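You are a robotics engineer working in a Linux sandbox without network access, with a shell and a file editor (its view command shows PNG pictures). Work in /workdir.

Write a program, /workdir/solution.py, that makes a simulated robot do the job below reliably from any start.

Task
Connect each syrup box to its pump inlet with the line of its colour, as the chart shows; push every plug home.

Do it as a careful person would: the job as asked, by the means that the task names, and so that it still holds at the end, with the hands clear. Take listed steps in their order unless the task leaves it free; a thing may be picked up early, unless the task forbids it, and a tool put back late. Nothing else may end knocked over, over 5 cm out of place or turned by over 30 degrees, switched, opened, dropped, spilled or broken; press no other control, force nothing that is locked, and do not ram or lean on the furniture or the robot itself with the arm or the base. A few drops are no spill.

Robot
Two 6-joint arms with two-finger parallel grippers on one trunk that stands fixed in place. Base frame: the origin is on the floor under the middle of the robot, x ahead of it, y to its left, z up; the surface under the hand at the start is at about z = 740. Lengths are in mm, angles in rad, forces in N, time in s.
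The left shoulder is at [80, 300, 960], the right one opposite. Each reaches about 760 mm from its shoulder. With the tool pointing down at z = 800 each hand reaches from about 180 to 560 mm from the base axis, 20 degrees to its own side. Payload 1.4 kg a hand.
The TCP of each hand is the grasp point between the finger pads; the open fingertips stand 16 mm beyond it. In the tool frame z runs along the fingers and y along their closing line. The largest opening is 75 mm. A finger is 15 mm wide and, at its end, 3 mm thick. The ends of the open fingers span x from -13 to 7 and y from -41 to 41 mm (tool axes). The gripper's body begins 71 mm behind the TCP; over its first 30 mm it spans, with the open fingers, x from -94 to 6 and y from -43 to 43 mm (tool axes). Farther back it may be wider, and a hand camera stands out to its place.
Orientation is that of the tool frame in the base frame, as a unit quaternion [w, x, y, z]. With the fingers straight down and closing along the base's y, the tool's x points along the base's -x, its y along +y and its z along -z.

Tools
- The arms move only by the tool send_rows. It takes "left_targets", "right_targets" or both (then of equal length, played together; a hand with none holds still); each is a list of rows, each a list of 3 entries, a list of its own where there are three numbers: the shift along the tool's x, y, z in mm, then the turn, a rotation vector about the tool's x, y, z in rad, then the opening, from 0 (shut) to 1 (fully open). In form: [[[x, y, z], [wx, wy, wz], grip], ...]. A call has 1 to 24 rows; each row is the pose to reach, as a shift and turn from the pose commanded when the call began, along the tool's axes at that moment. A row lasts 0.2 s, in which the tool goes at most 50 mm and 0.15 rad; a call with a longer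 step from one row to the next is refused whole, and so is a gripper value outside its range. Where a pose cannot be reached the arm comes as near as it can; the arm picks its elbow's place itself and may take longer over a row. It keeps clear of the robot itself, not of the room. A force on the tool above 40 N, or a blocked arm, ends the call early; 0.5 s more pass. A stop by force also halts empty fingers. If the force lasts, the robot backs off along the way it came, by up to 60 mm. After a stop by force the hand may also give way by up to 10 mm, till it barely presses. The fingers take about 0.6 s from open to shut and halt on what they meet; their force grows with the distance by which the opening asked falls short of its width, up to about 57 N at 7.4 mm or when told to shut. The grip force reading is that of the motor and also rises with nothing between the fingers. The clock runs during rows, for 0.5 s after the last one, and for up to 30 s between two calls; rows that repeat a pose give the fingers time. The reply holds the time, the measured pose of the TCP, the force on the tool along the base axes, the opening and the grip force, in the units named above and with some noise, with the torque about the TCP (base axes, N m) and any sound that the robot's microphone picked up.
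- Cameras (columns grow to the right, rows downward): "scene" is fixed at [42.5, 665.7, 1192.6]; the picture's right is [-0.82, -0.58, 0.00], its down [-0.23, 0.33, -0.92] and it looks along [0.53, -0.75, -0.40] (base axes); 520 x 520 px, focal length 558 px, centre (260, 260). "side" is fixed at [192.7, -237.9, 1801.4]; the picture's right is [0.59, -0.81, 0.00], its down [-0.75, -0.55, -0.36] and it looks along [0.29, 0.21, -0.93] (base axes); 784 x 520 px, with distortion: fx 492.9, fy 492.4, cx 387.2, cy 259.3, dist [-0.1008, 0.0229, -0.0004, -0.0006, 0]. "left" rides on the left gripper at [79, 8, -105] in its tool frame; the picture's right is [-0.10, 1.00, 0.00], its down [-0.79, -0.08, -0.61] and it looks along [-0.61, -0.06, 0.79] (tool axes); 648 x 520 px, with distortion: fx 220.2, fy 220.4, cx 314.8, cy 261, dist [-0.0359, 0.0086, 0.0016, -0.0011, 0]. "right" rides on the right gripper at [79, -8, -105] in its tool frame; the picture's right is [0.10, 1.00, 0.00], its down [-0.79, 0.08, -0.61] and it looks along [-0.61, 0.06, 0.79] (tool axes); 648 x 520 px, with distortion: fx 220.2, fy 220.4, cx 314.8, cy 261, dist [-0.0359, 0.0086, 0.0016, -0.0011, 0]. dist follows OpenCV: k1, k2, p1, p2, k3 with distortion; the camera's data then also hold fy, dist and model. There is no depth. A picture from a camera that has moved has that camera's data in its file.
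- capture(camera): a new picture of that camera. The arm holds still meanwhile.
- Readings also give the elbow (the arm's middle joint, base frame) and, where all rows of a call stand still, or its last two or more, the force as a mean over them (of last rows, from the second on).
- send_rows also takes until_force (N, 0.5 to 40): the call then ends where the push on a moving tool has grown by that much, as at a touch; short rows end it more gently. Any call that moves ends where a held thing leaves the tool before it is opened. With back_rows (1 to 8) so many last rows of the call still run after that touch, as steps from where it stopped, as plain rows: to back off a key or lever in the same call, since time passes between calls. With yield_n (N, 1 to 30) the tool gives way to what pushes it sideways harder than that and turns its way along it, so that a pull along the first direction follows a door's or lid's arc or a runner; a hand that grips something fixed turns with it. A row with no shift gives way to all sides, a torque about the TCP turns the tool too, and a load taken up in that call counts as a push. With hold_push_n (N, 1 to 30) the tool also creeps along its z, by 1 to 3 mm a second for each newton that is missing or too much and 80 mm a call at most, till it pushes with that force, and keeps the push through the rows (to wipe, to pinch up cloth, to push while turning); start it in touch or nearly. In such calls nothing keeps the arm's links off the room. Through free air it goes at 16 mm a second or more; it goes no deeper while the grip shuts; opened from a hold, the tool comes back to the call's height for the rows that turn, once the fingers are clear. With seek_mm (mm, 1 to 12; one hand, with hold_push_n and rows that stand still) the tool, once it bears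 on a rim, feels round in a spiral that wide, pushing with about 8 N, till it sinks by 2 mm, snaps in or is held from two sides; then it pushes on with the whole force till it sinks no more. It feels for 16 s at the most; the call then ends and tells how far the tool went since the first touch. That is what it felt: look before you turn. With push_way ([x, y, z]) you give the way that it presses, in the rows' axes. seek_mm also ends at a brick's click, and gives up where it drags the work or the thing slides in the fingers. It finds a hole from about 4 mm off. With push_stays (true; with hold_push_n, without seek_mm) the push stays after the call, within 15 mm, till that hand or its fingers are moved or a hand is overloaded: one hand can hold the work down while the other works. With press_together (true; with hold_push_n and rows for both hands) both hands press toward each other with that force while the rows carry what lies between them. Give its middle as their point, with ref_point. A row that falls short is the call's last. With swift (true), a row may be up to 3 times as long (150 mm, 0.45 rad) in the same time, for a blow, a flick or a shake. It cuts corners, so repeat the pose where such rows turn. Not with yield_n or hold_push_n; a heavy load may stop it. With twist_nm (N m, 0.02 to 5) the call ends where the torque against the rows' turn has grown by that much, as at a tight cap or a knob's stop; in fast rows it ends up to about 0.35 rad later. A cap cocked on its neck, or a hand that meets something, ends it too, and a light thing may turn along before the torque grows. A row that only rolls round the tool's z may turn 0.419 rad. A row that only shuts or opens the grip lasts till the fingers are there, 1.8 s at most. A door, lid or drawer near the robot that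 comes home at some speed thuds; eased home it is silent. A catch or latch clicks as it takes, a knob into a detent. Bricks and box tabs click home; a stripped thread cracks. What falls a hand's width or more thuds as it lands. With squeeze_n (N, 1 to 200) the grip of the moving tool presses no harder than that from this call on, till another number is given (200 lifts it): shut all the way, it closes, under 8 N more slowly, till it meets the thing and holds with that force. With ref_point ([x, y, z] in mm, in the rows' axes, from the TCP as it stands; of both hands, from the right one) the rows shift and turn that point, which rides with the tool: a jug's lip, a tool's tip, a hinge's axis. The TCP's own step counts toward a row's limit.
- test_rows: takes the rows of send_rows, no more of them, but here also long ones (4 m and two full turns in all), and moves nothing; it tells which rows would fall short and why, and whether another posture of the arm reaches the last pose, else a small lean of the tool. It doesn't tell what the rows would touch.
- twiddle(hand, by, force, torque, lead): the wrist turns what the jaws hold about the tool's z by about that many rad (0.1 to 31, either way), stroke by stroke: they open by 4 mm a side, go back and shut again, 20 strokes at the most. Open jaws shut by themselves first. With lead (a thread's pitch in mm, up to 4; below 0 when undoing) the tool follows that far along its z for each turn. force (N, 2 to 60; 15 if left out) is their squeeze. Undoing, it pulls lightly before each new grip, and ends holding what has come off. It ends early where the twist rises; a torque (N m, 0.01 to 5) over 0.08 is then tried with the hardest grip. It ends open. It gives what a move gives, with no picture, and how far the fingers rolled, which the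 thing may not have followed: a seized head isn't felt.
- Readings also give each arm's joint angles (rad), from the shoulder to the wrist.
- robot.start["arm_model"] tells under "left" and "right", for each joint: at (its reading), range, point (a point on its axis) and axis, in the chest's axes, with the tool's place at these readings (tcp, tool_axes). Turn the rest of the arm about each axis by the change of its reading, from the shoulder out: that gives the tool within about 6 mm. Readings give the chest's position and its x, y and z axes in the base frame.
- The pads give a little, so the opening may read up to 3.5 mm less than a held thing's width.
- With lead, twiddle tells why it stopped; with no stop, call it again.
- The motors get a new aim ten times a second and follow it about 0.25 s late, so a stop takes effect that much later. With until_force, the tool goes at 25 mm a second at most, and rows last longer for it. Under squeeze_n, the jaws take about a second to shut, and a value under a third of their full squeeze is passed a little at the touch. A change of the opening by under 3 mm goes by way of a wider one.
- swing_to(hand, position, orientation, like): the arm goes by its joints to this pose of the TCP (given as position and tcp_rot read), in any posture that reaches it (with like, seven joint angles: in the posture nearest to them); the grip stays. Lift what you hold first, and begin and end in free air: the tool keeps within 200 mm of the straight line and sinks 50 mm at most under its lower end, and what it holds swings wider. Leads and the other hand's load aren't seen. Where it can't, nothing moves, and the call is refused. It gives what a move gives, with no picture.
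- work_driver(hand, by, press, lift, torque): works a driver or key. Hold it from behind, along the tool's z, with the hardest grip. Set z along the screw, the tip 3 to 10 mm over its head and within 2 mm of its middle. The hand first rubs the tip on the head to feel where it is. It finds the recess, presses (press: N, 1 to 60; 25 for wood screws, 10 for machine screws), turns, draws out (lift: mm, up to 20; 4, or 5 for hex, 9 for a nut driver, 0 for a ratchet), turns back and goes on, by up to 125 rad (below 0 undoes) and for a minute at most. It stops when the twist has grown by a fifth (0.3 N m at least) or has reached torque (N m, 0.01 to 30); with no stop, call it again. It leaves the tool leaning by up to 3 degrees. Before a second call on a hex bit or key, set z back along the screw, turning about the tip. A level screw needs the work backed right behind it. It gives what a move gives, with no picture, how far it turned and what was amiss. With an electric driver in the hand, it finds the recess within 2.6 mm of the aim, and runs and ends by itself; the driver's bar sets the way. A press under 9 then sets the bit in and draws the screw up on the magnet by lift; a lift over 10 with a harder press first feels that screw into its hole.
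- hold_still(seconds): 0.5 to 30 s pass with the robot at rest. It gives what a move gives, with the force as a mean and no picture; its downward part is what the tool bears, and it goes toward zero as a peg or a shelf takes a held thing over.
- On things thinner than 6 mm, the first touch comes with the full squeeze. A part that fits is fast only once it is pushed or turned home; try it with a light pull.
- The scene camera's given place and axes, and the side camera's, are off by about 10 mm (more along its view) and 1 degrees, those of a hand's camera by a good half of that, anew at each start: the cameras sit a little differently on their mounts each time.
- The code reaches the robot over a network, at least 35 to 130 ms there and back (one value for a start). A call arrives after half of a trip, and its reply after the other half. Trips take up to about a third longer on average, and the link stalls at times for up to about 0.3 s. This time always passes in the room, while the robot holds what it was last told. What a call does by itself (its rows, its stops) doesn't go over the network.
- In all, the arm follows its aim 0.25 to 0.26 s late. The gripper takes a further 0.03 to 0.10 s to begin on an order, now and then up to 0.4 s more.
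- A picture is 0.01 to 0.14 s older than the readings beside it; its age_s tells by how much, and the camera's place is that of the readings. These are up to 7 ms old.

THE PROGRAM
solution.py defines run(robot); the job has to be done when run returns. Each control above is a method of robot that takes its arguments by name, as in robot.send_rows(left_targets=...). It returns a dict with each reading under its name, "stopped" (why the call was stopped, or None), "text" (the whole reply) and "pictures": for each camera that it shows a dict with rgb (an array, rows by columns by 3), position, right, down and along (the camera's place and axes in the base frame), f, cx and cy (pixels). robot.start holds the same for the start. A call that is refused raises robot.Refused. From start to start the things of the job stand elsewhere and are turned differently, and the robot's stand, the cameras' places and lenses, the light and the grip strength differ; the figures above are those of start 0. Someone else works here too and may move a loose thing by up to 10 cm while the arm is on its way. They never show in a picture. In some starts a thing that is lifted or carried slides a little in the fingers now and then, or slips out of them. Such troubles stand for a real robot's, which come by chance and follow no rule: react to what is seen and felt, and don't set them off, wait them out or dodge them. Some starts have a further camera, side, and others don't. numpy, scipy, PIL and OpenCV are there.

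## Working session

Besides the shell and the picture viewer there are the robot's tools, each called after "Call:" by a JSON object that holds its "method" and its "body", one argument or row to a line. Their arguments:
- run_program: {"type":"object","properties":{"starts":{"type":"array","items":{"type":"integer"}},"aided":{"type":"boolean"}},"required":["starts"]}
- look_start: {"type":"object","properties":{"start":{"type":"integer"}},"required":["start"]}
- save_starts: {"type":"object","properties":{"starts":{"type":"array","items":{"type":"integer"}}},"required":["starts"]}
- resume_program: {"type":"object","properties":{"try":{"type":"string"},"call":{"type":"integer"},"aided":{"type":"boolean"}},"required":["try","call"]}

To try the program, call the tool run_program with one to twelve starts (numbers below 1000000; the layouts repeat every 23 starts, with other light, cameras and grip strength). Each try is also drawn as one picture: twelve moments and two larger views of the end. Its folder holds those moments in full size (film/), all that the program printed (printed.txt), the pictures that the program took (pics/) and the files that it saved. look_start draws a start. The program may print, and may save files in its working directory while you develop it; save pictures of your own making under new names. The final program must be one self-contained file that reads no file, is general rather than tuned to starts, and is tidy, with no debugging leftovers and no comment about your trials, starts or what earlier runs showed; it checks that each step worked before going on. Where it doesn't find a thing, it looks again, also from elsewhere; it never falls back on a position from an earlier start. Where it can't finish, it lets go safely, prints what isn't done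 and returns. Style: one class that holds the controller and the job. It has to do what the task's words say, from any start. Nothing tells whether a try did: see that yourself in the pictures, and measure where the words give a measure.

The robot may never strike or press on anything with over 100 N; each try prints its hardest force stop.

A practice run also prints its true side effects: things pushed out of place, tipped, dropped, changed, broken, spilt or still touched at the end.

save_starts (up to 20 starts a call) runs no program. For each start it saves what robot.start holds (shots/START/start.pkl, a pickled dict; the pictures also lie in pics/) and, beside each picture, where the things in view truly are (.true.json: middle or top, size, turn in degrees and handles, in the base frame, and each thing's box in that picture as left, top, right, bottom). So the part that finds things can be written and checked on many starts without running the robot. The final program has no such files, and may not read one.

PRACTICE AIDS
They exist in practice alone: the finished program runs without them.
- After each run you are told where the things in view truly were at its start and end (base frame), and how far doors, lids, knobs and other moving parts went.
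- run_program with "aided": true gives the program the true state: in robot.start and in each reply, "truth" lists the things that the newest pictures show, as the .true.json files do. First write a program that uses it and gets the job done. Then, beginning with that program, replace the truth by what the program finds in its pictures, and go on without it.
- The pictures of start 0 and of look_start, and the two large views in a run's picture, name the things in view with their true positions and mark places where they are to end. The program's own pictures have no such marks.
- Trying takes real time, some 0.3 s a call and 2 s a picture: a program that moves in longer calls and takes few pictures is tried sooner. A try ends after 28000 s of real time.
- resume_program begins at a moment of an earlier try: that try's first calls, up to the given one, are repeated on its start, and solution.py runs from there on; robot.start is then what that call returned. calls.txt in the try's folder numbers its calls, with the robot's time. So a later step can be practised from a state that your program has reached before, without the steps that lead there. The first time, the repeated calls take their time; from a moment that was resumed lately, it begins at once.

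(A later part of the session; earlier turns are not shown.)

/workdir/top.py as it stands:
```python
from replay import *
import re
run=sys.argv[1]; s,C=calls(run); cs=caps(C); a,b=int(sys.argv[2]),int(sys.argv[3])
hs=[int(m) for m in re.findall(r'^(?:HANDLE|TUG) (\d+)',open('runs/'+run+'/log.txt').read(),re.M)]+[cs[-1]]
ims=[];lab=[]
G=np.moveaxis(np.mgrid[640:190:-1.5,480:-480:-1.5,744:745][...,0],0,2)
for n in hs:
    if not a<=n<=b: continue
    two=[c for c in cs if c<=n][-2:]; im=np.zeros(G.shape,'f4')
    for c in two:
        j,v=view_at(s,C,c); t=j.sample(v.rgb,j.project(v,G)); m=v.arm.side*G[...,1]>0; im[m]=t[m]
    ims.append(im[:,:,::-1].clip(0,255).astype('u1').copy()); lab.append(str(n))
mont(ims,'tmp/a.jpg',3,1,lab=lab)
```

```bash
cd /workdir && python3 sm.py '018*' | cut -c1-420
```

```text
== runs/018_start24 
30 blu>P l 1 40 0.0 L w16.4 |P38 astray [-10. -1. 6.] . <stopped in row> .3 <stopped in row> .9 hard 60 [-2.1, 0.7, 0.0] [-22.28, 0.97, 1.4] [3.33 0.35 0.74] [0.35 0.64 0.33] OK ;
69 yel>P l 1 40 lean10 sk13 o35 0.8 L w16.4 |P79 .9 hard 90 [-22.3, 1.5, 1.5] [-21.08, 1.97, 0.74] [8.21 4.05 2.18] [ 0.31 -0.42 0.63] OK ;
99 ora>P l 1 40 0.0 L w16.3 |P107 . <stopped in row> .5 hard 120 [-1.7, -0.1, 0.3] [-21.02, 0.86, -0.39] [10.3 -0.72 -1.11] [0.07 0.48 0.25] OK ;
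129 blu>B l 1 40 0.0 L w16.4 |P138 H(6,-1,0) . .3 .3 .12 hard 160 [-23.0, 5.3, -0.2] [-22.35, 4.21, 0.31] [ 9.18 5.4 -0.65] [ 0.84 -0.04 0.98] OK ;
169 gre>P l 1 40 0.0 L w16.5 |P177 astray [-15. 0. -2.] .12 hard 189 [-22.5, 2.4, 0.6] [-21.58, 2.71, 0.6] [8.88 4.37 1.45] [ 0.68 -0.4 0.73] OK ;
198 red>P r 1 10 relay 3.8 L w16.7 SD205[402,-200,749,-90,16] ;
214 red>P l 1 40 0.0 L w16.5 |P224 <stopped in row> .11 hard 237 [-1.3, 0.1, 1.2] [-22.73, 1.47, 0.95] [ 2.62 -1.33 -0.04] [-0.28 0.55 0.09] OK ;
246 yel>B l 1 40 lean-20 0.7 L w16.3 |P255 H(0,-4,0) .14 hard 267 [-27.4, -2.8, 0.4] [-25.16, -1.22, 0.22] [ 6.67 -0.71 0.82] [-0.31 -1.05 -0.58] OK ;
276 red>B l 1 40 sk-13 o35 0.4 L w16.6 |P284 .3 .11 hard 300 [-27.7, -4.8, -0.2] [-26.54, -3.92, 0.68] [ 7.63 -2.57 3.47] [-0.04 -0.77 -0.57] OK ;
309 gre>B r 1 40 lean10 sk26 o39 1.2 L w16.3 |P317 . <stopped in row> .5 hard 330 [-0.7, -0.3, 0.0] [-19.91, -0.17, -0.79] [12.1 0.99 -0.11] [-0.19 0.46 -0.23] OK ;
339 ora>B l 1 25 relay 3.5 L h10.0 w16.3^ SD346[423,-120,749,-75,16] ;
355 ora>B r 1 40 sk26 o39 0.9 L h10.0 w16.4^ |P363 <stopped in row> .8 hard 376 [-0.3, -0.2, 1.0] [-21.45, -2.14, 0.77] [4.29 0.92 0.1 ] [-0.28 0.82 -0.02] OK END 606.9 [] ;

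== runs/018_start25 
31 blu>P l 1 40 sk-13 o35 0.4 L w16.1 |P39 .6 hard 49 [-21.3, 3.0, 0.0] [-20.7, 2.19, -1.25] [13.63 0.91 1.71] [0.26 0.35 0.73] OK ;
58 gre>P r 1 40 0.0 L PICK FAILED ;
66 yel>P r 1 40 lean20 0.7 L w16.6 |P74 .9 hard 85 [-23.9, -3.4, 1.2] [-21.5, -2.89, 0.17] [ 8.73 -1.43 0.44] [-0.22 -0.12 -0.11] OK ;
94 red>P r 1 40 0.0 L w16.5 |P103 . .10 hard 115 [-24.0, -3.4, 0.7] [-22.74, -3.41, 0.23] [ 7.94 -2.22 1.05] [ 0.02 -0.29 -0.41] OK ;
124 blu>B r 1 40 0.0 L w16.5 |P132 astray [-6. -1. 1.] .11 hard 145 [-23.4, -0.2, 0.8] [-21.88, -0.95, 0.33] [ 8.89 -0.3 1.01] [-0.24 -0.43 -0.35] OK ;
154 ora>P l 1 40 lean-10 0.3 L w16.4 |P162 .11 hard 173 [-23.1, 2.4, 1.2] [-22.02, 2.8, 0.87] [7.55 1.14 0.71] [ 0.09 -0.35 0.64] OK ;
182 gre>P r 1 40 2.5 L h10.0 w16.0^ |P191(unseen) |P193 .3 .10 hard 210 [-23.9, -1.4, 0.0] [-21.67, -2.11, 0.68] [ 8.31 -1.67 2.65] [-0.01 -0.67 -0.2 ] OK ;
219 ora>B r 1 40 sk13 o35 0.4 L h10.0 w16.6^ |P227 <stopped in row> .5 hard 239 [-1.3, -1.4, 1.6] [-22.13, -0.02, 0.39] [ 8.58 0.67 -0.45] [0.25 1.19 0.09] OK ;
248 yel>B l 1 40 lean-20 0.7 L w16.5 |P256 <stopped in row> .10 hard 269 [-2.3, 0.3, 1.0] [-21.61, 0.89, 0.32] [ 4.14 -0.57 -0.67] [0.36 0.64 0.03] OK ;
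278 gre>B r 1 40 0.0 L w16.5 |P286 <stopped in row> .10 hard 299 [0.2, -0.7, -0.7] [-13.1, 1.21, -5.94] [24.84 -0.06 -2.59] [-0.48 -2.22 0.63] OK ;
308 red>B r 1 25 relay 3.5 L w16.1 SD315[383,140,749,75,16] ;
324 red>B l 1 40 sk-26 o39 0.9 L w16.3 |P332 <stopped in row> .11 hard 346 [0.1, 0.4, 1.9] [-16.76, -1.56, -3.84] [16.06 0.51 -0.4 ] [ 0.13 -0.26 -0.04] OK END 563.1 [] ;

== runs/018_start28 
31 blu>P l 1 40 sk-13 o35 0.4 L w16.1 |P39 .5 hard 49 [-21.1, 0.7, 0.4] [-20.17, 2.07, 0.01] [13.42 1.37 1.16] [ 0.01 -0.31 0.52] OK ;
58 blu>B r 1 40 0.0 L w16.4 |P66 <stopped in row> .4 hard 78 [-0.4, -0.7, 0.7] [-19.69, -1.05, -0.98] [ 9.69 0.18 -0.61] [0.01 1.03 0.25] OK ;
87 red>P r 1 40 0.0 L w16.6 |P96 .12 hard 107 [-22.4, -3.6, 0.9] [-21.31, -3.54, 0.19] [ 7.68 -2.44 0.31] [-0.41 -0.52 -0.73] OK ;
116 yel>P r 1 40 lean10 0.3 L w16.3 |P124 .10 hard 135 [-21.8, -3.7, 0.9] [-20.61, -2.65, 0.75] [ 7.89 -1.19 0.82] [-0.18 -0.42 -0.71] OK ;
144 gre>P l 1 40 0.0 L w16.3 |P153 astray [-9. -1. 8.] .12 hard 165 [-22.0, 4.4, 0.2] [-21.51, 4.54, -0.24] [9.63 3.49 0.28] [ 0.24 -0.42 0.81] OK ;
175 ora>P l 1 40 0.0 L w16.3 |P183 .10 hard 194 [-22.6, 2.1, 1.8] [-21.84, 2.43, 1.32] [7.51 2.36 1.03] [ 0.29 -0.38 0.71] OK ;
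203 yel>B l 1 40 lean-10 sk-26 o39 1.2 L w16.4 |P211 <stopped in row> .7 hard 224 [-2.0, 0.0, 1.1] [-21.64, 0.95, 0.84] [ 4.4 -0.25 -0.77] [-0.02 0.98 0.08] OK ;
233 ora>B r 1 40 lean10 0.3 L w16.3 |P241 <stopped in row> .5 hard 253 [-0.1, -0.2, 1.3] [-20.32, -0.52, -0.54] [ 9. -0.22 -0.3 ] [0.14 0.84 0.11] OK ;
262 gre>B r 1 40 0.0 L <stopped in row> w16.3 |P273 . .9 hard 285 [-22.8, 0.8, 0.8] [-21.15, 0.79, -0.05] [8.95 0.06 2.05] [-0.22 -0.57 0.13] OK ;
294 red>B r 1 25 relay 3.5 L h18.0 w16.9 SD301[370,140,749,75,16] ;
310 red>B l 1 40 sk-26 o39 0.9 L w19.3 w19.1^ PICK FAILED ;
325 red>B l 1 40 sk-13 o35 2.9 L h11.0 w17.8^ <stopped in row> INSERT FAILED 334 SD334[350,140,749,60,17] ;
343 red>B l 1 40 sk-26 o39 0.9 L h13.0 w17.0^ |P351 astray [-17. -20. -4.] astray [-15. -15. -0.] astray [-13. -13. 0.] astray [-12. -12. 0.] INSERT FAILED 357 SD357[350,200,749,75,17] ;
366 red>B l 1 40 0.0 L h10.0 w16.6^ |P374 astray [-16. -16. -3.] astray [-13. -13. 0.] astray [-12. -10. -0.] astray [-12. -9. 1.] INSERT FAILED 380 SD380[390,200,749,30,16] ;
389 red>B l 1 40 0.0 L w16.5 |P397 <stopped in row> .9 hard 410 [0.2, 0.0, -1.0] [-10.68, -0.3, -9.09] [27.65 2.98 -0.88] [ 0.1 -1.41 -0.13] OK END 674.0 [] ;

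== runs/018_start34 
30 blu>P l 1 40 sk-13 o35 0.4 L w16.5 |P38 .11 hard 49 [-22.2, 3.2, 2.5] [-21.33, 3.0, 1.27] [8.81 2.46 1.65] [ 0.68 -0.38 0.56] OK ;
58 blu>B r 1 40 0.0 L w16.1 |P66 . <stopped in row> .10 hard 80 [-1.0, -0.7, 1.1] [-21.54, -1.64, 1.67] [ 3.42 1.15 -0.11] [-0.5 0.78 -0.05] OK ;
89 yel>P r 1 40 0.0 L w16.4 |P98 .4 .12 hard 114 [-21.7, -2.1, 1.8] [-21.41, -2.99, 1.32] [ 7.63 -4.52 3.52] [-1.05 -0.79 -0.64] OK ;
123 gre>P l 1 40 sk-13 o35 0.4 L w16.5 |P132 astray [-10. -1. 7.] .11 hard 144 [-21.8, 4.8, 1.2] [-20.49, 4.35, -0.13] [9.46 4.23 1.56] [ 0.88 -0.24 0.82] OK ;
153 ora>P l 1 40 0.0 L w16.4 |P161 .11 hard 172 [-21.9, 3.1, 2.5] [-22.27, 2.9, 2.01] [7.64 3.51 1.86] [ 0.71 -0.07 0.56] OK ;
181 red>P r 1 40 0.0 L w16.6 |P189 .11 hard 200 [-21.7, -3.2, 1.3] [-21.17, -3.6, 1.21] [ 8.17 -4.61 2.21] [-1.08 -0.54 -0.99] OK ;
209 ora>B r 1 40 sk13 o35 0.4 L w16.4 |P217 astray [-6. -1. 0.] <stopped in row> .2 <stopped in row> <stopped in row> .12 hard 240 [0.4, -0.7, -0.8] [-22.28, 0.01, 2.15] [ 4.16 -0.02 0.79] [ 0.03 0.33 -0.28] OK ;
249 gre>B r 1 40 0.0 L w16.6 |P257 <stopped in row> .11 hard 270 [0.2, -0.1, -0.1] [-22.29, 2.02, 2.66] [ 2.35 -1.46 -0.76] [ 0.17 -0.16 0.17] OK ;
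279 yel>B l 1 -5 sk-13 o35 relay 4.0 L w16.8 SD285[387,140,749,75,16] ;
294 yel>B l -1 25 relay 4.0 L w16.7 SD300[387,160,749,75,16] ;
309 yel>B l 1 25 sk-26 o39 relay 3.9 L w16.6 SD315[387,160,749,75,16] ;
324 yel>B l 1 25 sk-26 o39 relay 3.9 L w16.5 SD330[387,180,749,75,16] ;
339 yel>B l 1 10 sk-13 o35 relay 3.7 L w16.9 SD345[387,200,749,75,16] ;
354 yel>B l 1 40 sk-26 o39 0.9 L w16.2 |P362 <stopped in row> .5 hard 374 [-2.0, -1.2, 0.0] [-20.39, 0.46, -0.41] [ 9.02 0.06 -0.29] [0.17 1. 0.07] OK ;
383 red>B r 1 25 relay 3.5 L w16.5 SD390[347,200,749,75,16] ;
400 red>B l 1 40 lean10 0.3 L w16.8 |P408 astray [-15. -5. -4.] astray [-6. -1. -1.] astray [-3. 2. 2.] astray [-4. 3. 2.] <stopped in row> <stopped in row> .4 hard 426 [-0.2, 0.6, -1.8] [0.54, 0.44, 5.32] [19.29 2.09 -1.86] [-0.13 -0.27 -0.14] OK END 679.5 [] ;

== runs/018_start36 
30 blu>P l 1 40 sk-26 o39 0.9 L w16.7 |P38 astray [-10. -1. 6.] . .10 hard 51 [-23.3, 2.3, 1.9] [-21.88, 2.47, 2.07] [8.11 2.27 2.73] [ 0.51 -0.67 0.46] OK ;
60 blu>B r 1 40 0.0 L w16.5 |P68 <stopped in row> .5 hard 80 [-1.4, -0.4, 0.1] [-20.39, -1.37, -0.2] [ 8.85 0.55 -0.34] [-0.27 1.11 -0.3 ] OK ;
89 ora>P l 1 40 lean-10 0.3 L w16.2 |P97 .12 hard 109 [-23.0, 2.7, 0.9] [-21.47, 2.58, 0.96] [7.6 2.8 2.01] [ 0.45 -0.38 0.58] OK ;
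118 yel>P r 1 40 lean20 0.7 L w16.6 <#125 ~ right hand out of reach, approached as far as the arm> INSERT FAILED 127 SD127[415,-420,749,-90,16] ;
137 gre>P l 1 40 0.0 L w16.4 |P146 .14 hard 157 [-23.2, 5.4, 1.3] [-21.75, 4.67, 1.01] [8.76 3.86 0.93] [ 0.26 -0.41 0.79] OK ;
166 yel>P r 1 40 0.0 L w16.8 |P175 . .12 hard 187 [-22.6, -3.9, 2.1] [-21.39, -3.0, 1.67] [ 7.53 -4.8 1.88] [-0.92 -0.78 -0.78] OK ;
196 red>P r 1 40 0.0 L w16.3 |P204 .12 hard 216 [-21.5, -3.8, 0.6] [-21.69, -3.85, 1.34] [ 8.17 -5.28 0.88] [-0.92 -0.58 -0.88] OK ;
225 gre>B r 1 40 0.0 L w16.5 |P233 <stopped in row> .12 hard 247 [0.5, -0.2, 0.5] [-20.76, 1.45, 0.32] [ 3.75 -0.45 -1.16] [ 0.2 0.77 -0.05] OK ;
256 ora>B r 1 40 sk26 o39 0.9 L w16.5 |P264 <stopped in row> <stopped in row> .4 hard 278 [-0.4, 0.3, 0.3] [-25.37, -0.03, 3.07] [ 9.29 -1.54 -0.32] [0.13 2.07 0.06] OK ;
287 red>B l 1 40 0.0 L w16.1 |P295 <stopped in row> .5 hard 307 [-2.8, -0.6, 0.3] [-20.17, -1.15, -1.05] [10.04 0.52 -0.29] [-0.66 0.8 -0.01] OK ;
316 yel>B l -1 25 relay 4.0 L h21.0 w16.8 SD322[355,180,749,75,16] ;
331 yel>B l 1 40 sk-26 o39 0.9 L h22.0 w16.3 |P339 . . <stopped in row> .8 hard 354 [-2.3, -1.0, 1.3] [-22.42, 0.54, 1.18] [ 3.64 -0.22 0.22] [-0.04 0.42 0.02] OK END 549.6 [] ;

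== runs/018_start40 
30 blu>P l 1 40 lean10 0.3 L w16.4 |P38 . <stopped in row> .4 hard 51 [-1.7, 0.3, 0.9] [-20.77, 0.45, -0.8] [ 9.61 -0.16 0.14] [-0.04 0.82 0.04] OK ;
60 blu>B r 1 40 0.0 L w16.3 |P68 . .10 hard 80 [-23.1, -2.7, 1.3] [-22.22, -2.51, 1.36] [ 8.46 -3.25 2.28] [-0.21 -0.32 -0.37] OK ;
89 gre>P l 1 40 0.0 L w16.5 |P97 .11 hard 108 [-22.7, 4.0, 1.3] [-22.4, 3.78, 0.86] [8.76 1.8 0.45] [ 0.1 -0.17 0.63] OK ;
117 yel>P r 1 40 lean10 sk13 o35 0.8 L w16.3 |P126 .13 hard 137 [-23.9, -4.9, 0.0] [-22.6, -4.89, -0.16] [ 8.12 -4.78 0.41] [-0.83 -0.35 -0.8 ] OK ;
146 ora>P l 1 40 0.0 L w16.5 |P154 .9 hard 165 [-24.7, 1.4, 1.7] [-22.69, 1.48, 0.85] [8.46 1.43 1.8 ] [ 0.22 -0.06 0.43] OK ;
174 red>P r 1 40 lean-10 0.3 L w16.4 |P183 astray [-10. -1. 6.] .14 hard 195 [-22.3, -4.3, -0.3] [-23.27, -5.42, 0.07] [ 8.78 -4.31 0.35] [-1.45 0.04 -0.62] OK ;
205 gre>B r 1 40 0.0 L w16.5 |P213 <stopped in row> .6 hard 225 [-0.3, 0.7, 0.9] [-15.78, 1.54, -4.68] [20.23 -3.41 -1.23] [-0.35 -0.27 -0.2 ] OK TUG 234 yellow [518.86 373.58 748.96] (array([506., 316., 740.]), 'left', 0.0, 0.3) hose -2 0.86 width 4.3 [-107.12 -0. -0. ] ;
252 yel>B l 1 40 0.0 L w16.2 |P260 astray [-7. -2. -1.] <stopped in row> .4 hard 273 [-2.5, 0.5, 1.6] [-21.14, 0.02, -0.62] [10.29 0.36 -0.6 ] [-0.37 0.94 -0.34] OK ;
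282 red>B l 1 40 0.0 L w16.6 |P290 <stopped in row> .4 hard 302 [-1.1, -0.7, 0.1] [-12.83, -1.44, -6.34] [27.69 -3.89 -1.9 ] [-0.03 -1.62 -0.55] OK ;
311 ora>B r -1 25 relay 4.0 L w16.6 SD317[456,-220,749,-90,16] ;
326 ora>B r 1 40 sk26 o39 0.9 L w16.4 |P334 <stopped in row> .9 hard 347 [0.2, 0.2, 1.6] [-22.08, -0.13, 0.53] [ 4.24 0.66 -0.29] [-0.39 0.96 -0. ] OK END 555.6 [] ;

== runs/018_start41 
31 blu>P l 1 40 sk-26 o39 0.9 L w16.5 |P39 .10 hard 50 [-21.8, 2.1, 0.1] [-20.97, 2.63, 0.69] [8.99 3.31 1.75] [ 0.64 -0.22 0.66] OK ;
59 ora>P l 1 40 lean-10 0.3 L w16.4 |P67 .10 hard 78 [-21.7, 2.5, 1.8] [-21.4, 3.15, 0.4] [7.77 3.56 1.81] [ 0.85 -0.37 0.69] OK ;
87 blu>B r 1 40 0.0 L w16.3 |P95 .3 <stopped in row> .10 hard 113 [0.1, 0.1, 0.9] [-21.84, -1.61, 2.28] [3.86 0.78 0.57] [-0.47 0.02 -0.16] OK ;
122 yel>P r 1 40 lean10 0.3 L w16.4 |P131 astray [-6. 1. 0.] . .10 hard 144 [-21.9, -3.2, 3.5] [-21.76, -3.04, 2.11] [ 7.16 -4.44 2.82] [-0.67 -0.77 -0.79] OK ;
153 red>P r 1 40 0.0 L w16.7 |P162 .12 hard 173 [-21.0, -2.8, 0.8] [-21.09, -3.14, 1.02] [ 8.05 -5.33 1.48] [-0.41 -0.35 -0.48] OK ;
182 gre>P l 1 40 0.0 L w16.2 |P191 astray [-12. 4. 2.] astray [-6. 0. -0.] .11 hard 204 [-22.0, 5.1, 1.3] [-20.81, 4.45, 0.36] [8.95 4.13 0.09] [ 0.62 -0.66 0.89] OK ;
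213 ora>B r 1 40 lean-10 0.3 L L w16.1 |P224 <stopped in row> .4 . <stopped in row> <stopped in row> .5 hard 246 [-1.5, 0.3, -0.1] [-27.92, 0.11, 7.24] [ 7.96 -0.89 1.18] [0.15 1.6 0.01] OK ;
255 gre>B r 1 40 0.0 L w16.5 |P263 <stopped in row> .3 .3 <stopped in row> .3 <stopped in row> <stopped in row> .5 hard 296 [-0.5, -0.6, 1.8] [-21.67, 5.1, 0.69] [14.1 -4.95 -0.87] [ 0.46 1.93 -0.07] OK ;
305 red>B r 1 25 relay 3.5 L w16.4 SD312[326,80,749,60,16] ;
321 yel>B l 1 -5 sk-13 o35 relay 4.0 L w16.7 SD327[386,140,749,75,16] ;
336 red>B l 1 40 lean10 sk-26 o39 1.2 L w16.4 |P344 astray [-15. -13. -2.] astray [-13. -6. -1.] <stopped in row> .4 . .2 .2 .3 .3 astray [-5. 3. 2.] astray [-4. 2. 3.] astray [-6. 2. 2.] <stopped in row> .2 . <stopped in row> .8 hard 403 [-1.0, 0.6, 0.4] [-17.71, -2.86, -1.31] [10.42 -2.12 0.64] [-0.25 -0.58 -0.82] OK ;
412 yel>B r 1 25 sk-13 o35 relay 3.9 L-none(416) w16.8 SD420[386,160,749,75,16] ;
429 yel>B l 1 25 sk-26 o39 relay 3.9 L h10.0 w16.4^ SD435[386,160,749,75,16] ;
444 yel>B l -1 25 relay 4.0 L w16.6 SD450[386,160,749,75,16] ;
459 yel>B l 1 10 sk-13 o35 relay 3.7 L h10.0 w16.6^ SD465[386,160,749,75,16] ;
474 yel>B l 1 10 sk-13 o35 relay 3.7 L h10.0 w16.6^ SD480[386,160,749,75,16] ;
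489 yel>B l 1 10 sk-13 o35 relay 3.7 L w16.5 SD495[386,160,749,75,16] ;
504 yel>B l -1 25 relay 4.0 L w16.5 SD510[386,160,749,75,16] ;
519 yel>B l 1 10 sk-13 o35 relay 3.7 L h10.0 w16.6^ SD525[386,160,749,75,16] ;
534 yel>B l 1 10 sk-13 o35 relay 3.7 L w16.7 SD540[386,160,749,75,16] ;
549 yel>B l 1 10 sk-13 o35 relay 3.7 L h10.0 w16.5^ SD555[386,160,749,75,16] ;
564 yel>B l 1 10 sk-13 o35 relay 3.7 L w16.7 SD570[386,160,749,75,16] ;
579 yel>B l 1 -5 relay 3.6 L h10.0 w4.0^ <#585 ~ left hand out of reach, approached as far as the arm > PICK FAILED ;
594 yel>B l 1 40 sk-26 o39 3.4 L L h10.0 w16.4^ SD603[386,180,749,75,16] ;
612 yel>B l -1 25 relay 4.0 L h21.0 w16.6 SD618[386,180,749,75,16] ;
627 yel>B l 1 40 sk-26 o39 3.4 L h24.0 w16.5 |P635 astray [-14. -19. 1.] astray [-12. -8. 1.] astray [-6. 1. 1.] astray [-5. 2. 1.] . .3 .3 .3 astray [-6. 2. 1.] astray [-6. 1. 0.] <stopped in row> .6 hard 674 [-1.1, -0.9, 1.1] [-20.24, -1.62, -1.68] [ 9.84 -4.04 -0.83] [-0.36 0.63 -0.09] OK END 1129.6 [] ;

== runs/018_start45 
31 blu>P l 1 40 0.0 L w16.6 |P39 . <stopped in row> .9 hard 53 [-0.9, 0.2, 1.2] [-22.5, 1.0, 2.31] [ 3.83 0.11 -0.72] [ 0.56 0.37 -0.06] OK ;
62 blu>B l 1 40 0.0 L PICK FAILED ;
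70 yel>P l 1 40 lean20 0.7 L w16.5 |P80 H(0,-3,0) .5 hard 90 [-21.8, 2.2, 1.8] [-20.42, 2.09, 0.07] [12.73 2.61 1.81] [ 0.01 -0.3 0.68] OK ;
99 gre>P l 1 40 0.0 L w16.5 |P108 . .12 hard 120 [-22.6, 2.5, 1.5] [-21.6, 2.78, 0.92] [8.16 2.56 0.84] [ 0.42 -0.44 0.69] OK ;
129 red>P l 1 40 0.0 L w16.6 |P139 .10 hard 150 [-22.9, 1.9, 2.5] [-22.0, 1.95, 1.72] [7.58 2.12 1.15] [ 0.4 -0.35 0.51] OK ;
159 ora>P l 1 40 lean-10 0.3 L w16.7 |P167 <stopped in row> .9 hard 180 [-1.4, 1.1, 0.6] [-21.33, 1.21, 0.54] [ 3.26 0.22 -0.84] [ 0.35 0.99 -0.07] OK ;
189 yel>B l 1 40 lean-20 0.7 L w16.5 |P197 H(0,-3,0) <stopped in row> .5 hard 209 [-1.6, 0.1, -0.1] [-21.04, -0.14, 0.48] [ 8.63 0.23 -1.42] [ 0.02 0.43 -0.64] OK ;
218 red>B l 1 40 lean10 sk-13 o35 0.8 L w16.6 |P226 .9 hard 237 [-23.0, -2.3, 0.6] [-21.22, -2.47, 0.5] [ 9.21 -1.03 0.73] [ 0.2 -0.16 -0.53] OK ;
246 blu>B l 1 40 2.5 L w16.4 |P255 astray [-2. -3. 1.] .12 hard 267 [-22.5, 3.0, 0.6] [-21.24, 4.43, -0.31] [ 8.76 3.9 -0.02] [0.67 0.09 0.88] OK ;
276 ora>B r 1 25 sk26 o39 relay 3.9 L w16.8 SD282[406,-220,749,-90,16] ;
291 ora>B r 1 40 sk26 o39 0.9 L w16.6 |P299 .8 hard 310 [-23.6, -1.6, 1.7] [-20.94, -1.46, 0.72] [ 8.95 -1.56 1.23] [-0.08 -0.53 -0.38] OK ;
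319 gre>B l 1 25 relay 3.5 L h16.0 w16.5 SD326[367,-140,749,-75,16] ;
335 gre>B l 1 25 relay 3.5 L h10.0 w16.3^ SD342[367,-140,749,-75,16] ;
351 gre>B r 1 40 sk13 o35 0.4 L w16.4 |P359 . . .4 . .14 hard 380 [-27.0, -1.6, -0.2] [-26.05, -2.33, -0.96] [2.19 0.01 3.23] [-0.42 -1.63 -0.23] <stopped in row> hard 384 [-0.4, -0.2, 1.0] [-26.05, -2.33, -0.96] [-2.9 -1.27 1.51] [-0.27 1.52 0.38] <stopped in row> hard 388 [-1.5, -0.1, 2.2] [-26.05, -2.33, -0.96] [-2.65 -1.49 3.07] [-0.26 3.7 0.36] pull-16 |P394 INSERT FAILED 395 SD395[387,-140,749,-60,16] ;
404 gre>B r 1 40 0.0 L h17.0 w16.7 |P412 astray [-24. 44. -5.] astray [-20. 42. -4.] astray [-18. 40. -2.] astray [-17. 39. -1.] INSERT FAILED 419 SD419[407,-140,749,-30,16] ;
428 gre>B r 1 40 0.0 L h14.0 w16.7^ |P436 H(0,9,0) . .3 .3 .2 . .4 .3 .3 .3 .3 . .3 .3 INSERT FAILED 500 SD500[386,-220,749,-45,16] ;
509 gre>B r 1 40 0.0 L w16.4 |P517 H(0,-5,0) astray [-5. 0. 3.] <stopped in row> .5 hard 530 [-0.6, 0.0, 1.5] [-22.42, -0.94, 1.05] [ 6.6 1.24 -0.8 ] [0.21 1.15 0.09] OK END 863.3 [] ;

== runs/018_start46 
31 blu>P l 1 40 lean10 sk-13 o35 0.8 L w16.4 |P39 astray [-10. 0. 6.] . .10 hard 52 [-23.4, 2.8, 1.7] [-21.75, 3.09, 0.91] [8.21 3.73 2.3 ] [ 0.59 -0.46 0.6 ] OK ;
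61 blu>B r 1 40 0.0 L w16.4 |P69 .3 .3 .3 <stopped in row> .5 hard 96 [0.0, -0.7, 1.3] [-21.69, -0.93, 0.04] [ 9.18 -0.96 -1.07] [-0.44 0.81 -0.49] OK ;
105 yel>P r 1 40 0.0 L w16.5 |P114 .10 hard 125 [-23.6, -1.7, 1.8] [-22.38, -2.17, 1.28] [ 7.48 -2.29 2.02] [-0.33 -0.36 -0.44] OK ;
134 ora>P l 1 40 lean-20 sk-13 o35 1.1 L w16.2 |P142 .9 hard 153 [-22.5, 3.5, 0.1] [-21.98, 3.38, 0.58] [8.25 3.73 1.01] [0.66 0.01 0.47] OK ;
162 red>P r 1 40 0.0 L w16.4 |P171 . .10 hard 183 [-23.9, -4.0, 1.9] [-22.57, -3.14, 1.35] [ 7.58 -3.05 2.16] [-0.68 -0.21 -0.41] OK ;
192 gre>P l 1 25 relay 3.5 L w16.6 SD199[373,200,749,75,16] ;
208 gre>P l -1 25 relay 4.5 L w16.8 SD215[353,200,749,120,16] ;
224 gre>P l -1 25 relay 4.5 L w16.6 SD231[353,200,749,120,16] ;
240 gre>P l -1 25 relay 4.5 L w16.7 SD247[353,200,749,120,16] ;
256 gre>P l -1 25 relay 4.5 L w16.4 SD263[353,200,749,120,16] ;
272 gre>P l -1 25 relay 4.5 L w16.9 SD279[353,200,749,120,16] ;
288 gre>P l -1 25 relay 4.5 L w16.7 SD295[353,200,749,120,16] ;
304 gre>P l -1 25 relay 4.5 L w16.5 SD311[353,200,749,120,16] ;
320 gre>P l -1 25 relay 4.5 L w16.6 SD327[353,200,749,120,16] ;
336 gre>P r 1 40 lean-10 sk-13 o35 0.8 L PICK FAILED ;
344 yel>B l 1 40 lean-10 sk-26 o39 1.2 L w16.4 |P352 <stopped in row> .8 hard 365 [-1.4, -0.5, -0.3] [-20.83, 1.75, 0.35] [ 4.7 0.43 -0.95] [0.23 0.52 0.14] OK ;
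374 red>B l 1 40 0.0 L w16.4 |P382 <stopped in row> .10 hard 395 [-0.8, -0.6, -0.2] [-12.62, -0.13, -6.44] [23.84 -0.74 -1.3 ] [ 0.24 -1.55 0.12] OK ;
404 ora>B r 1 40 0.0 L w16.2 |P412 <stopped in row> .8 hard 425 [-0.5, -0.1, 0.6] [-21.9, 0.99, 0.25] [ 5.14 -0.21 -0.32] [0.42 1.14 0.26] OK ;
434 gre>P l 1 -5 relay 4.1 L L w16.9 SD444[353,-40,749,-60,16] ;
454 gre>P r 1 40 0.0 L w16.6 |P462 . .10 hard 474 [-23.9, -2.1, 0.5] [-22.29, -1.94, 0.71] [ 8.47 -2. 2.58] [-0.32 -0.08 -0.29] OK ;
483 gre>B r 1 40 sk13 o35 0.4 L-none(485) PICK FAILED ;
490 gre>B r 1 40 sk13 o35 2.9 L-none(492) PICK FAILED ;
497 gre>B r -1 -5 relay 4.6 L L w16.8 SD505[433,-280,749,-90,16] ;
514 gre>B r 1 40 0.0 L w16.7 |P523 astray [-14. 7. -2.] .11 hard 535 [-23.9, 4.2, 2.1] [-22.1, 3.58, 0.34] [8.31 3.16 1.97] [ 0.21 -0.53 0.33] OK END 898.4 [] ;

== runs/018_start49 
30 blu>P r 1 40 0.0 L w16.5 |P39 H(0,-6,2) . . .10 hard 52 [-30.1, -10.7, 0.1] [-28.03, -9.56, -0.31] [ 2.68 -2.86 2.1 ] [-0.05 -0.75 -1.02] <stopped in row> hard 56 [-0.6, -0.5, 1.1] [-28.03, -9.56, -0.31] [-4.44 1.43 3.04] [-1.89 3.17 0.24] pull-18 |P62 INSERT FAILED 63 SD63[362,100,749,90,16] ;
72 blu>P r 1 40 0.0 L w16.6 |P81 astray [-5. 2. 3.] astray [-5. -1. -0.] astray [-4. 1. 2.] . .3 .11 hard 101 [-24.8, -5.2, 1.1] [-23.38, -4.84, 0.72] [ 7.52 -3.83 2.38] [-0.66 -0.05 -0.62] OK ;
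110 yel>P r 1 40 lean10 0.3 L w16.4 |P118 .13 hard 130 [-23.9, -1.5, 1.6] [-21.55, -2.33, 0.14] [ 9.22 -2.96 0.49] [-0.61 0.02 -0.39] OK ;
139 red>P r 1 40 0.0 L w16.4 |P148 .12 hard 160 [-22.7, -3.1, 0.7] [-21.93, -2.68, 0.35] [ 7.78 -3.09 0.66] [-0.55 -0.3 -0.24] OK ;
169 blu>B r 1 40 0.0 L w16.5 |P177 .3 <stopped in row> .9 hard 195 [-1.2, -0.1, 1.4] [-22.23, -0.94, 1.45] [4. 0.23 0.84] [-0.11 0.59 -0.22] OK ;
204 ora>P l 1 40 sk-13 o35 0.4 L w16.4 |P212 .10 hard 223 [-23.0, 2.2, 0.6] [-22.7, 3.8, -0.13] [7.97 0.8 0.25] [0.32 0.25 0.58] OK ;
232 gre>P l 1 25 relay 3.5 L w16.5 SD239[440,200,749,60,16] ;
248 gre>P r 1 40 0.0 L w16.7 |P258 H(0,4,0) astray [-5. 1. 1.] astray [-4. -2. 3.] astray [-6. -1. -0.] H(0,0,8) <stopped in row> INSERT FAILED 270 SD270[460,140,749,30,16] ;
280 gre>P r 1 40 0.0 L w16.6 |P289 .5 hard 299 [-23.2, -1.6, -0.5] [-21.9, -1.97, -0.97] [12.35 -1.63 1.77] [ 0.14 -0.1 -0.54] OK ;
308 yel>B l 1 40 lean-10 sk-26 o39 1.2 L w16.6 |P316 . .10 hard 328 [-23.3, 0.8, 1.4] [-21.41, 1.3, 0.23] [ 9.71 0.15 -0.2 ] [-0.11 -0.55 0.15] OK ;
337 red>B l 1 40 sk-26 o39 0.9 L w16.5 |P345 .4 <stopped in row> .12 hard 363 [2.0, -0.6, -0.8] [-12.52, -1.1, -5.58] [25.3 0.57 0.64] [ 0.15 -2.82 0.75] OK ;
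372 ora>B r 1 40 0.0 L w16.8 |P380 <stopped in row> .9 hard 393 [-1.4, 0.1, 0.9] [-22.35, 1.06, 0.99] [ 3.95 -0.49 -1.04] [0.44 0.91 0.33] OK ;
402 gre>B r 1 10 relay 3.3 L w16.3 SD408[461,-300,749,-75,16] ;
417 gre>B r 1 40 lean10 sk13 o35 0.8 L h10.0 w16.7^ |P425 H(0,8,0) H(0,2,-3) . .2 .3 .3 .7 hard 452 [-23.3, 4.5, 3.1] [-22.55, 5.09, 2.75] [7.3 1.6 3.57] [ 0.05 -0.63 0.23] hard 454 [-34.0, 6.3, 9.3] [-34.37, 7.39, 9.14] [7.14 1.22 2.89] [ 1.63 2.75 -0.1 ] <stopped in row> hard 458 [-2.7, 1.3, 4.8] [-37.44, 7.77, 9.58] [ 0.5 -0.04 1.4 ] [ 2.75 6.1 -1.12] pull9 INSERT FAILED 464 ;
469 gre>B push_home at 0.8125 [-2.5 2.87 -1.98] hard 477 [-27.2, 4.3, -0.8] [-27.39, 5.31, 0.85] [6.46 0.32 3.15] [ 0.18 -0.69 0.38] END 776.7 [] ;

== runs/018_start50 
31 blu>P l 1 40 lean10 sk-13 o35 0.8 L w16.3 |P39 .4 .12 hard 56 [-23.8, 1.6, 3.3] [-21.96, 2.2, 1.33] [7.92 3.56 3.29] [ 0.57 -0.71 0.79] OK ;
65 blu>B r 1 40 0.0 L w16.5 |P73 .3 .9 hard 89 [-22.5, -0.7, 3.0] [-21.67, -1.04, 1.78] [ 8.25 -0.97 3.29] [ 0.04 -0.62 0. ] OK ;
98 yel>P r 1 40 lean10 0.3 L w16.3 |P107 .10 hard 118 [-21.6, -2.4, 1.5] [-21.65, -2.55, 1.04] [ 7.64 -1.63 1.76] [-0.65 -0.11 -0.52] OK ;
127 red>P r 1 40 0.0 L w16.5 |P136 .3 .11 hard 152 [-21.7, -3.5, 0.1] [-21.74, -3.22, 0.83] [ 7.51 -1.94 2.99] [-0.19 -0.62 -0.25] OK ;
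161 gre>P l 1 40 sk-13 o35 0.4 L w16.4 |P170 astray [-11. -0. 8.] .3 .3 .3 .3 .3 .3 .3 .3 .3 .3 INSERT FAILED 232 SD232[345,260,749,75,16] ;
241 ora>P l 1 40 lean-10 sk-13 o35 0.8 L w16.4 |P249 astray [-10. -2. 5.] .9 hard 261 [-21.8, 2.3, -0.3] [-21.17, 2.76, 0.11] [7.86 3.39 1.62] [ 0.31 -0.45 0.88] OK ;
270 gre>P l 1 40 0.0 L w16.7 |P279 astray [-4. -2. 3.] astray [-6. -1. -0.] .11 hard 292 [-23.8, 6.3, 0.7] [-21.62, 4.84, 0.24] [8.58 4.01 0.33] [ 0.54 -0.22 1.18] OK ;
301 ora>B r 1 40 0.0 L w16.6 |P309 <stopped in row> .10 hard 322 [-0.6, -1.4, 1.1] [-22.38, 0.29, 1.25] [ 4.54 -0.74 -0.66] [ 0.32 0.75 -0.03] OK ;
331 gre>B r 1 40 0.0 L <stopped in row> w16.6 |P342 astray [-5. -1. 3.] .4 hard 353 [-21.3, 1.6, 1.5] [-20.4, 1.15, -0.72] [13.97 0.88 2. ] [ 0.31 -0.05 0.43] OK ;
362 yel>B l -1 25 lean10 relay 4.3 L w16.5 SD368[406,240,749,90,16] ;
377 yel>B l 1 40 lean-10 sk-26 o39 1.2 L w16.3 |P385 astray [-5. -1. 2.] <stopped in row> .4 hard 398 [0.2, -0.4, -1.6] [-11.63, 0.14, -7.57] [28.89 0.89 -1.05] [-0.69 -1.67 0.75] OK ;
407 red>B r 1 25 relay 3.5 L w16.5 SD414[366,160,749,75,16] ;
423 red>B l 1 40 lean10 sk-13 o35 0.8 L w16.5 |P431 H(0,-6,0) . <stopped in row> .6 hard 444 [-0.1, -0.1, -1.4] [-13.1, -2.01, -6.26] [25.97 1.9 2.13] [ 0.15 -1.61 0.05] hard 446 [-25.4, -4.0, 4.6] [-26.96, -3.88, 5.63] [9.42 1.13 1.53] [0.16 1.16 0.09] OK END 700.6 [] ;

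== runs/018_start56 
31 blu>P r 1 40 0.0 L w16.6 |P40 H(0,-4,0) . . .3 .3 .4 .3 .3 . .11 hard 84 [-26.8, -4.9, 0.7] [-26.44, -5.64, 0.17] [ 6.61 -3.33 1.34] [-0.63 -0.7 -0.92] <stopped in row> hard 88 [-0.6, -0.4, 1.0] [-26.44, -5.64, 0.17] [-1.99 1.68 0.66] [-1.4 1.22 -0.54] <stopped in row> hard 92 [-0.9, 0.6, 1.1] [-26.44, -5.64, 0.17] [-0.31 2.24 0.79] [-1.93 1.75 -0.7 ] pull6 INSERT FAILED 98 ;
103 blu>P push_home at 0.9166666666666666 [-3.32 -0.21 0.62] hard 111 [-23.4, 3.3, 1.2] [-21.39, 2.68, 0.81] [7.19 1.43 1.36] [ 0.3 -0.63 0.54] ;
120 blu>B r 1 40 0.0 L w16.6 |P128 <stopped in row> .11 hard 141 [-0.7, 0.6, 1.3] [-21.73, -0.44, 0.7] [ 4.74 0.84 -1.19] [-0.2 0.78 -0.26] OK ;
150 yel>P r 1 40 lean10 0.3 L w16.5 |P158 .10 hard 169 [-22.1, -2.9, 1.4] [-20.54, -2.11, 0.39] [ 9.76 -3.07 1.46] [-0.19 -0.57 -0.4 ] OK ;
178 ora>P l 1 40 sk-13 o35 0.4 L w16.6 |P186 .11 hard 197 [-22.7, 3.6, -0.1] [-21.08, 2.9, -0.24] [ 7.7 1.46 -0.13] [ 0.15 -0.27 0.71] OK ;
206 red>P r 1 40 0.0 L w16.3 |P214 astray [-4. 1. 3.] .11 hard 226 [-22.0, -2.6, 0.6] [-21.39, -2.75, 0.27] [ 7.34 -2.73 0.8 ] [-0.49 -0.18 -0.53] OK ;
235 gre>P r 1 40 0.0 L h21.0 w16.2 |P244 . .9 hard 256 [-22.5, -1.9, 0.9] [-21.79, -0.97, 0.65] [ 7.52 -1.42 1.87] [ 0.05 -0.32 -0.48] OK ;
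265 ora>B r 1 40 lean10 0.3 L w16.4 |P273 .3 <stopped in row> .11 hard 292 [-0.4, 0.3, 0.3] [-21.56, 0.0, 0.49] [ 3.92 -0.71 0.46] [0.22 0.47 0.54] OK ;
301 yel>B l 1 40 lean-20 o26 1.2 L w16.7 |P309 .11 hard 320 [-22.5, 0.5, 1.7] [-21.33, 1.02, -0.2] [8.51 0.41 1.34] [ 0.2 -0.14 0.26] OK ;
329 gre>B r 1 40 0.0 L w16.5 |P337 .11 hard 348 [-23.4, 2.2, 2.0] [-21.11, 2.08, 0.63] [8.4 2.34 1.51] [ 0.65 -0.32 0.65] OK ;
357 red>B l 1 40 lean10 sk-13 o35 0.8 L w16.7 |P365 astray [-13. -4. -1.] . <stopped in row> .9 hard 380 [1.5, -0.1, -0.4] [-11.51, -0.69, -8.39] [25.97 -2.56 -1.22] [-0.28 -1.63 -0.03] OK END 576.9 [] ;
```

View /workdir/runs/018_start45/film.png

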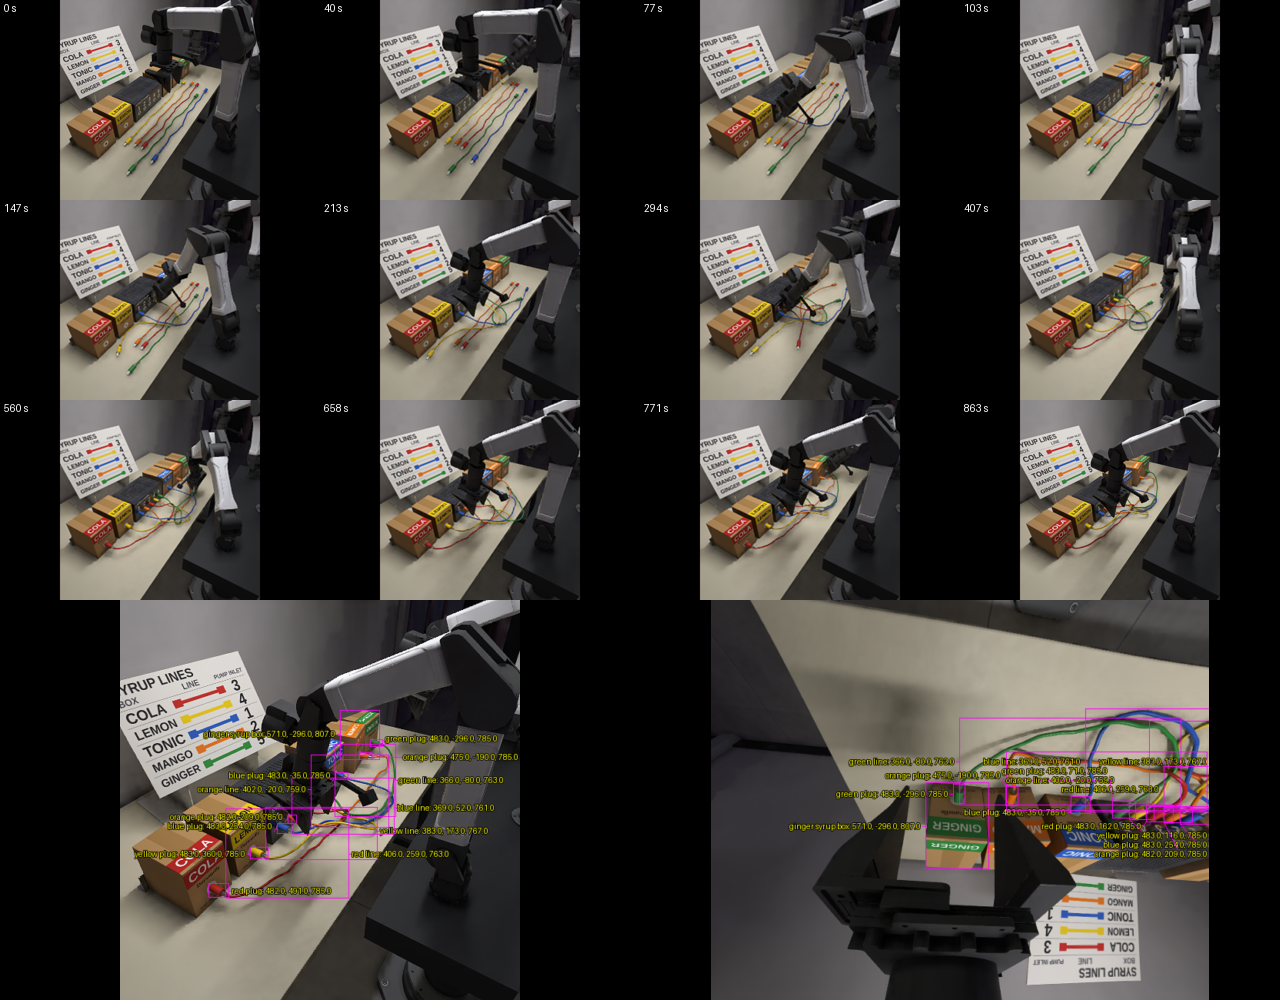

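```bash
cd /workdir && python3 top.py 018_start41 300 630 && grep -E "^   \? yellow|set_down" runs/018_start41/log.txt | tail -36 | cut -c1-130
```

```text
   ? yellow yellow [412. 146. 749.] 105 1.37 ('left', 1, 10) lean0 sk-13 o35 relay 3.7 4.2
   ? yellow yellow [418. 124. 749.] 104 1.32 ('left', -1, 25) lean0 sk0 o33 relay 4.0 4.5
   ? yellow yellow [419. 125. 749.] 107 1.36 ('left', -1, 25) lean0 sk0 o33 relay 4.0 4.5
   ? yellow yellow [423. 115. 749.] 103 1.32 ('left', 1, -5) lean0 sk-13 o35 relay 4.0 4.5
 set_down 312 (array([326.47,  80.  , 749.  ]), 60) 16.4
   ? yellow yellow [423. 114. 749.] 103 1.31 ('left', 1, -5) lean0 sk-13 o35 relay 4.0 4.5
 set_down 327 (array([386.47, 140.  , 749.  ]), 75) 16.7
   ? yellow yellow [387. 137. 749.] 101 1.31 ('left', 1, 10) lean0 sk-13 o35 relay 3.7 6.2
   ? yellow yellow [387. 136. 749.] 104 1.34 ('right', 1, 25) lean0 sk-13 o35 relay 3.9 6.4
 set_down 420 (array([386.73, 160.  , 749.  ]), 75) 16.4
   ? yellow yellow [385. 146. 749.] 107 1.34 ('left', 1, 25) lean0 sk-26 o39 relay 3.9 6.8
 set_down 435 (array([386.65, 160.  , 749.  ]), 75) 16.3
   ? yellow yellow [389. 142. 749.] 110 1.4 ('left', -1, 25) lean0 sk0 o33 relay 4.0 7.4
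 set_down 450 (array([386.57, 160.  , 749.  ]), 75) 16.6
   ? yellow yellow [386. 151. 749.] 104 1.33 ('left', 1, 10) lean0 sk-13 o35 relay 3.7 7.5
 set_down 465 (array([386.53, 160.  , 749.  ]), 75) 16.5
   ? yellow yellow [389. 154. 749.] 101 1.36 ('left', 1, 10) lean0 sk-13 o35 relay 3.7 8.0
 set_down 480 (array([386.51, 160.  , 749.  ]), 75) 16.4
   ? yellow yellow [392. 154. 749.] 100 1.34 ('left', 1, 10) lean0 sk-13 o35 relay 3.7 8.4
 set_down 495 (array([386.46, 160.  , 749.  ]), 75) 16.4
   ? yellow yellow [389. 150. 749.] 110 1.35 ('left', -1, 25) lean0 sk0 o33 relay 4.0 9.2
 set_down 510 (array([386.39, 160.  , 749.  ]), 75) 16.5
   ? yellow yellow [386. 154. 749.] 104 1.32 ('left', 1, 10) lean0 sk-13 o35 relay 3.7 9.3
 set_down 525 (array([386.36, 160.  , 749.  ]), 75) 16.6
   ? yellow yellow [389. 158. 749.] 103 1.36 ('left', 1, 10) lean0 sk-13 o35 relay 3.7 9.8
 set_down 540 (array([386.32, 160.  , 749.  ]), 75) 16.7
   ? yellow yellow [383. 157. 749.] 103 1.39 ('left', 1, 10) lean0 sk-13 o35 relay 3.7 10.2
 set_down 555 (array([386.3, 160. , 749. ]), 75) 16.5
   ? yellow yellow [390. 156. 749.] 102 1.35 ('left', 1, 10) lean0 sk-13 o35 relay 3.7 10.7
 set_down 570 (array([386.28, 160.  , 749.  ]), 75) 16.7
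   ? yellow yellow [390. 157. 749.] 99 1.34 ('left', 1, -5) lean0 sk0 o33 relay 3.6 11.0
   ? yellow yellow [396. 156. 749.] 94 1.25 ('left', 1, 40) lean0 sk-26 o39 direct 3.4 12.8
 set_down 603 (array([386.26, 180.  , 749.  ]), 75) 16.4
   ? yellow yellow [389. 158. 749.] 103 1.36 ('left', -1, 25) lean0 sk0 o33 relay 4.0 13.9
 set_down 618 (array([386.22, 180.  , 749.  ]), 75) 16.6
   ? yellow yellow [391. 170. 749.] 96 1.34 ('left', 1, 40) lean0 sk-26 o39 direct 3.4 13.7
```

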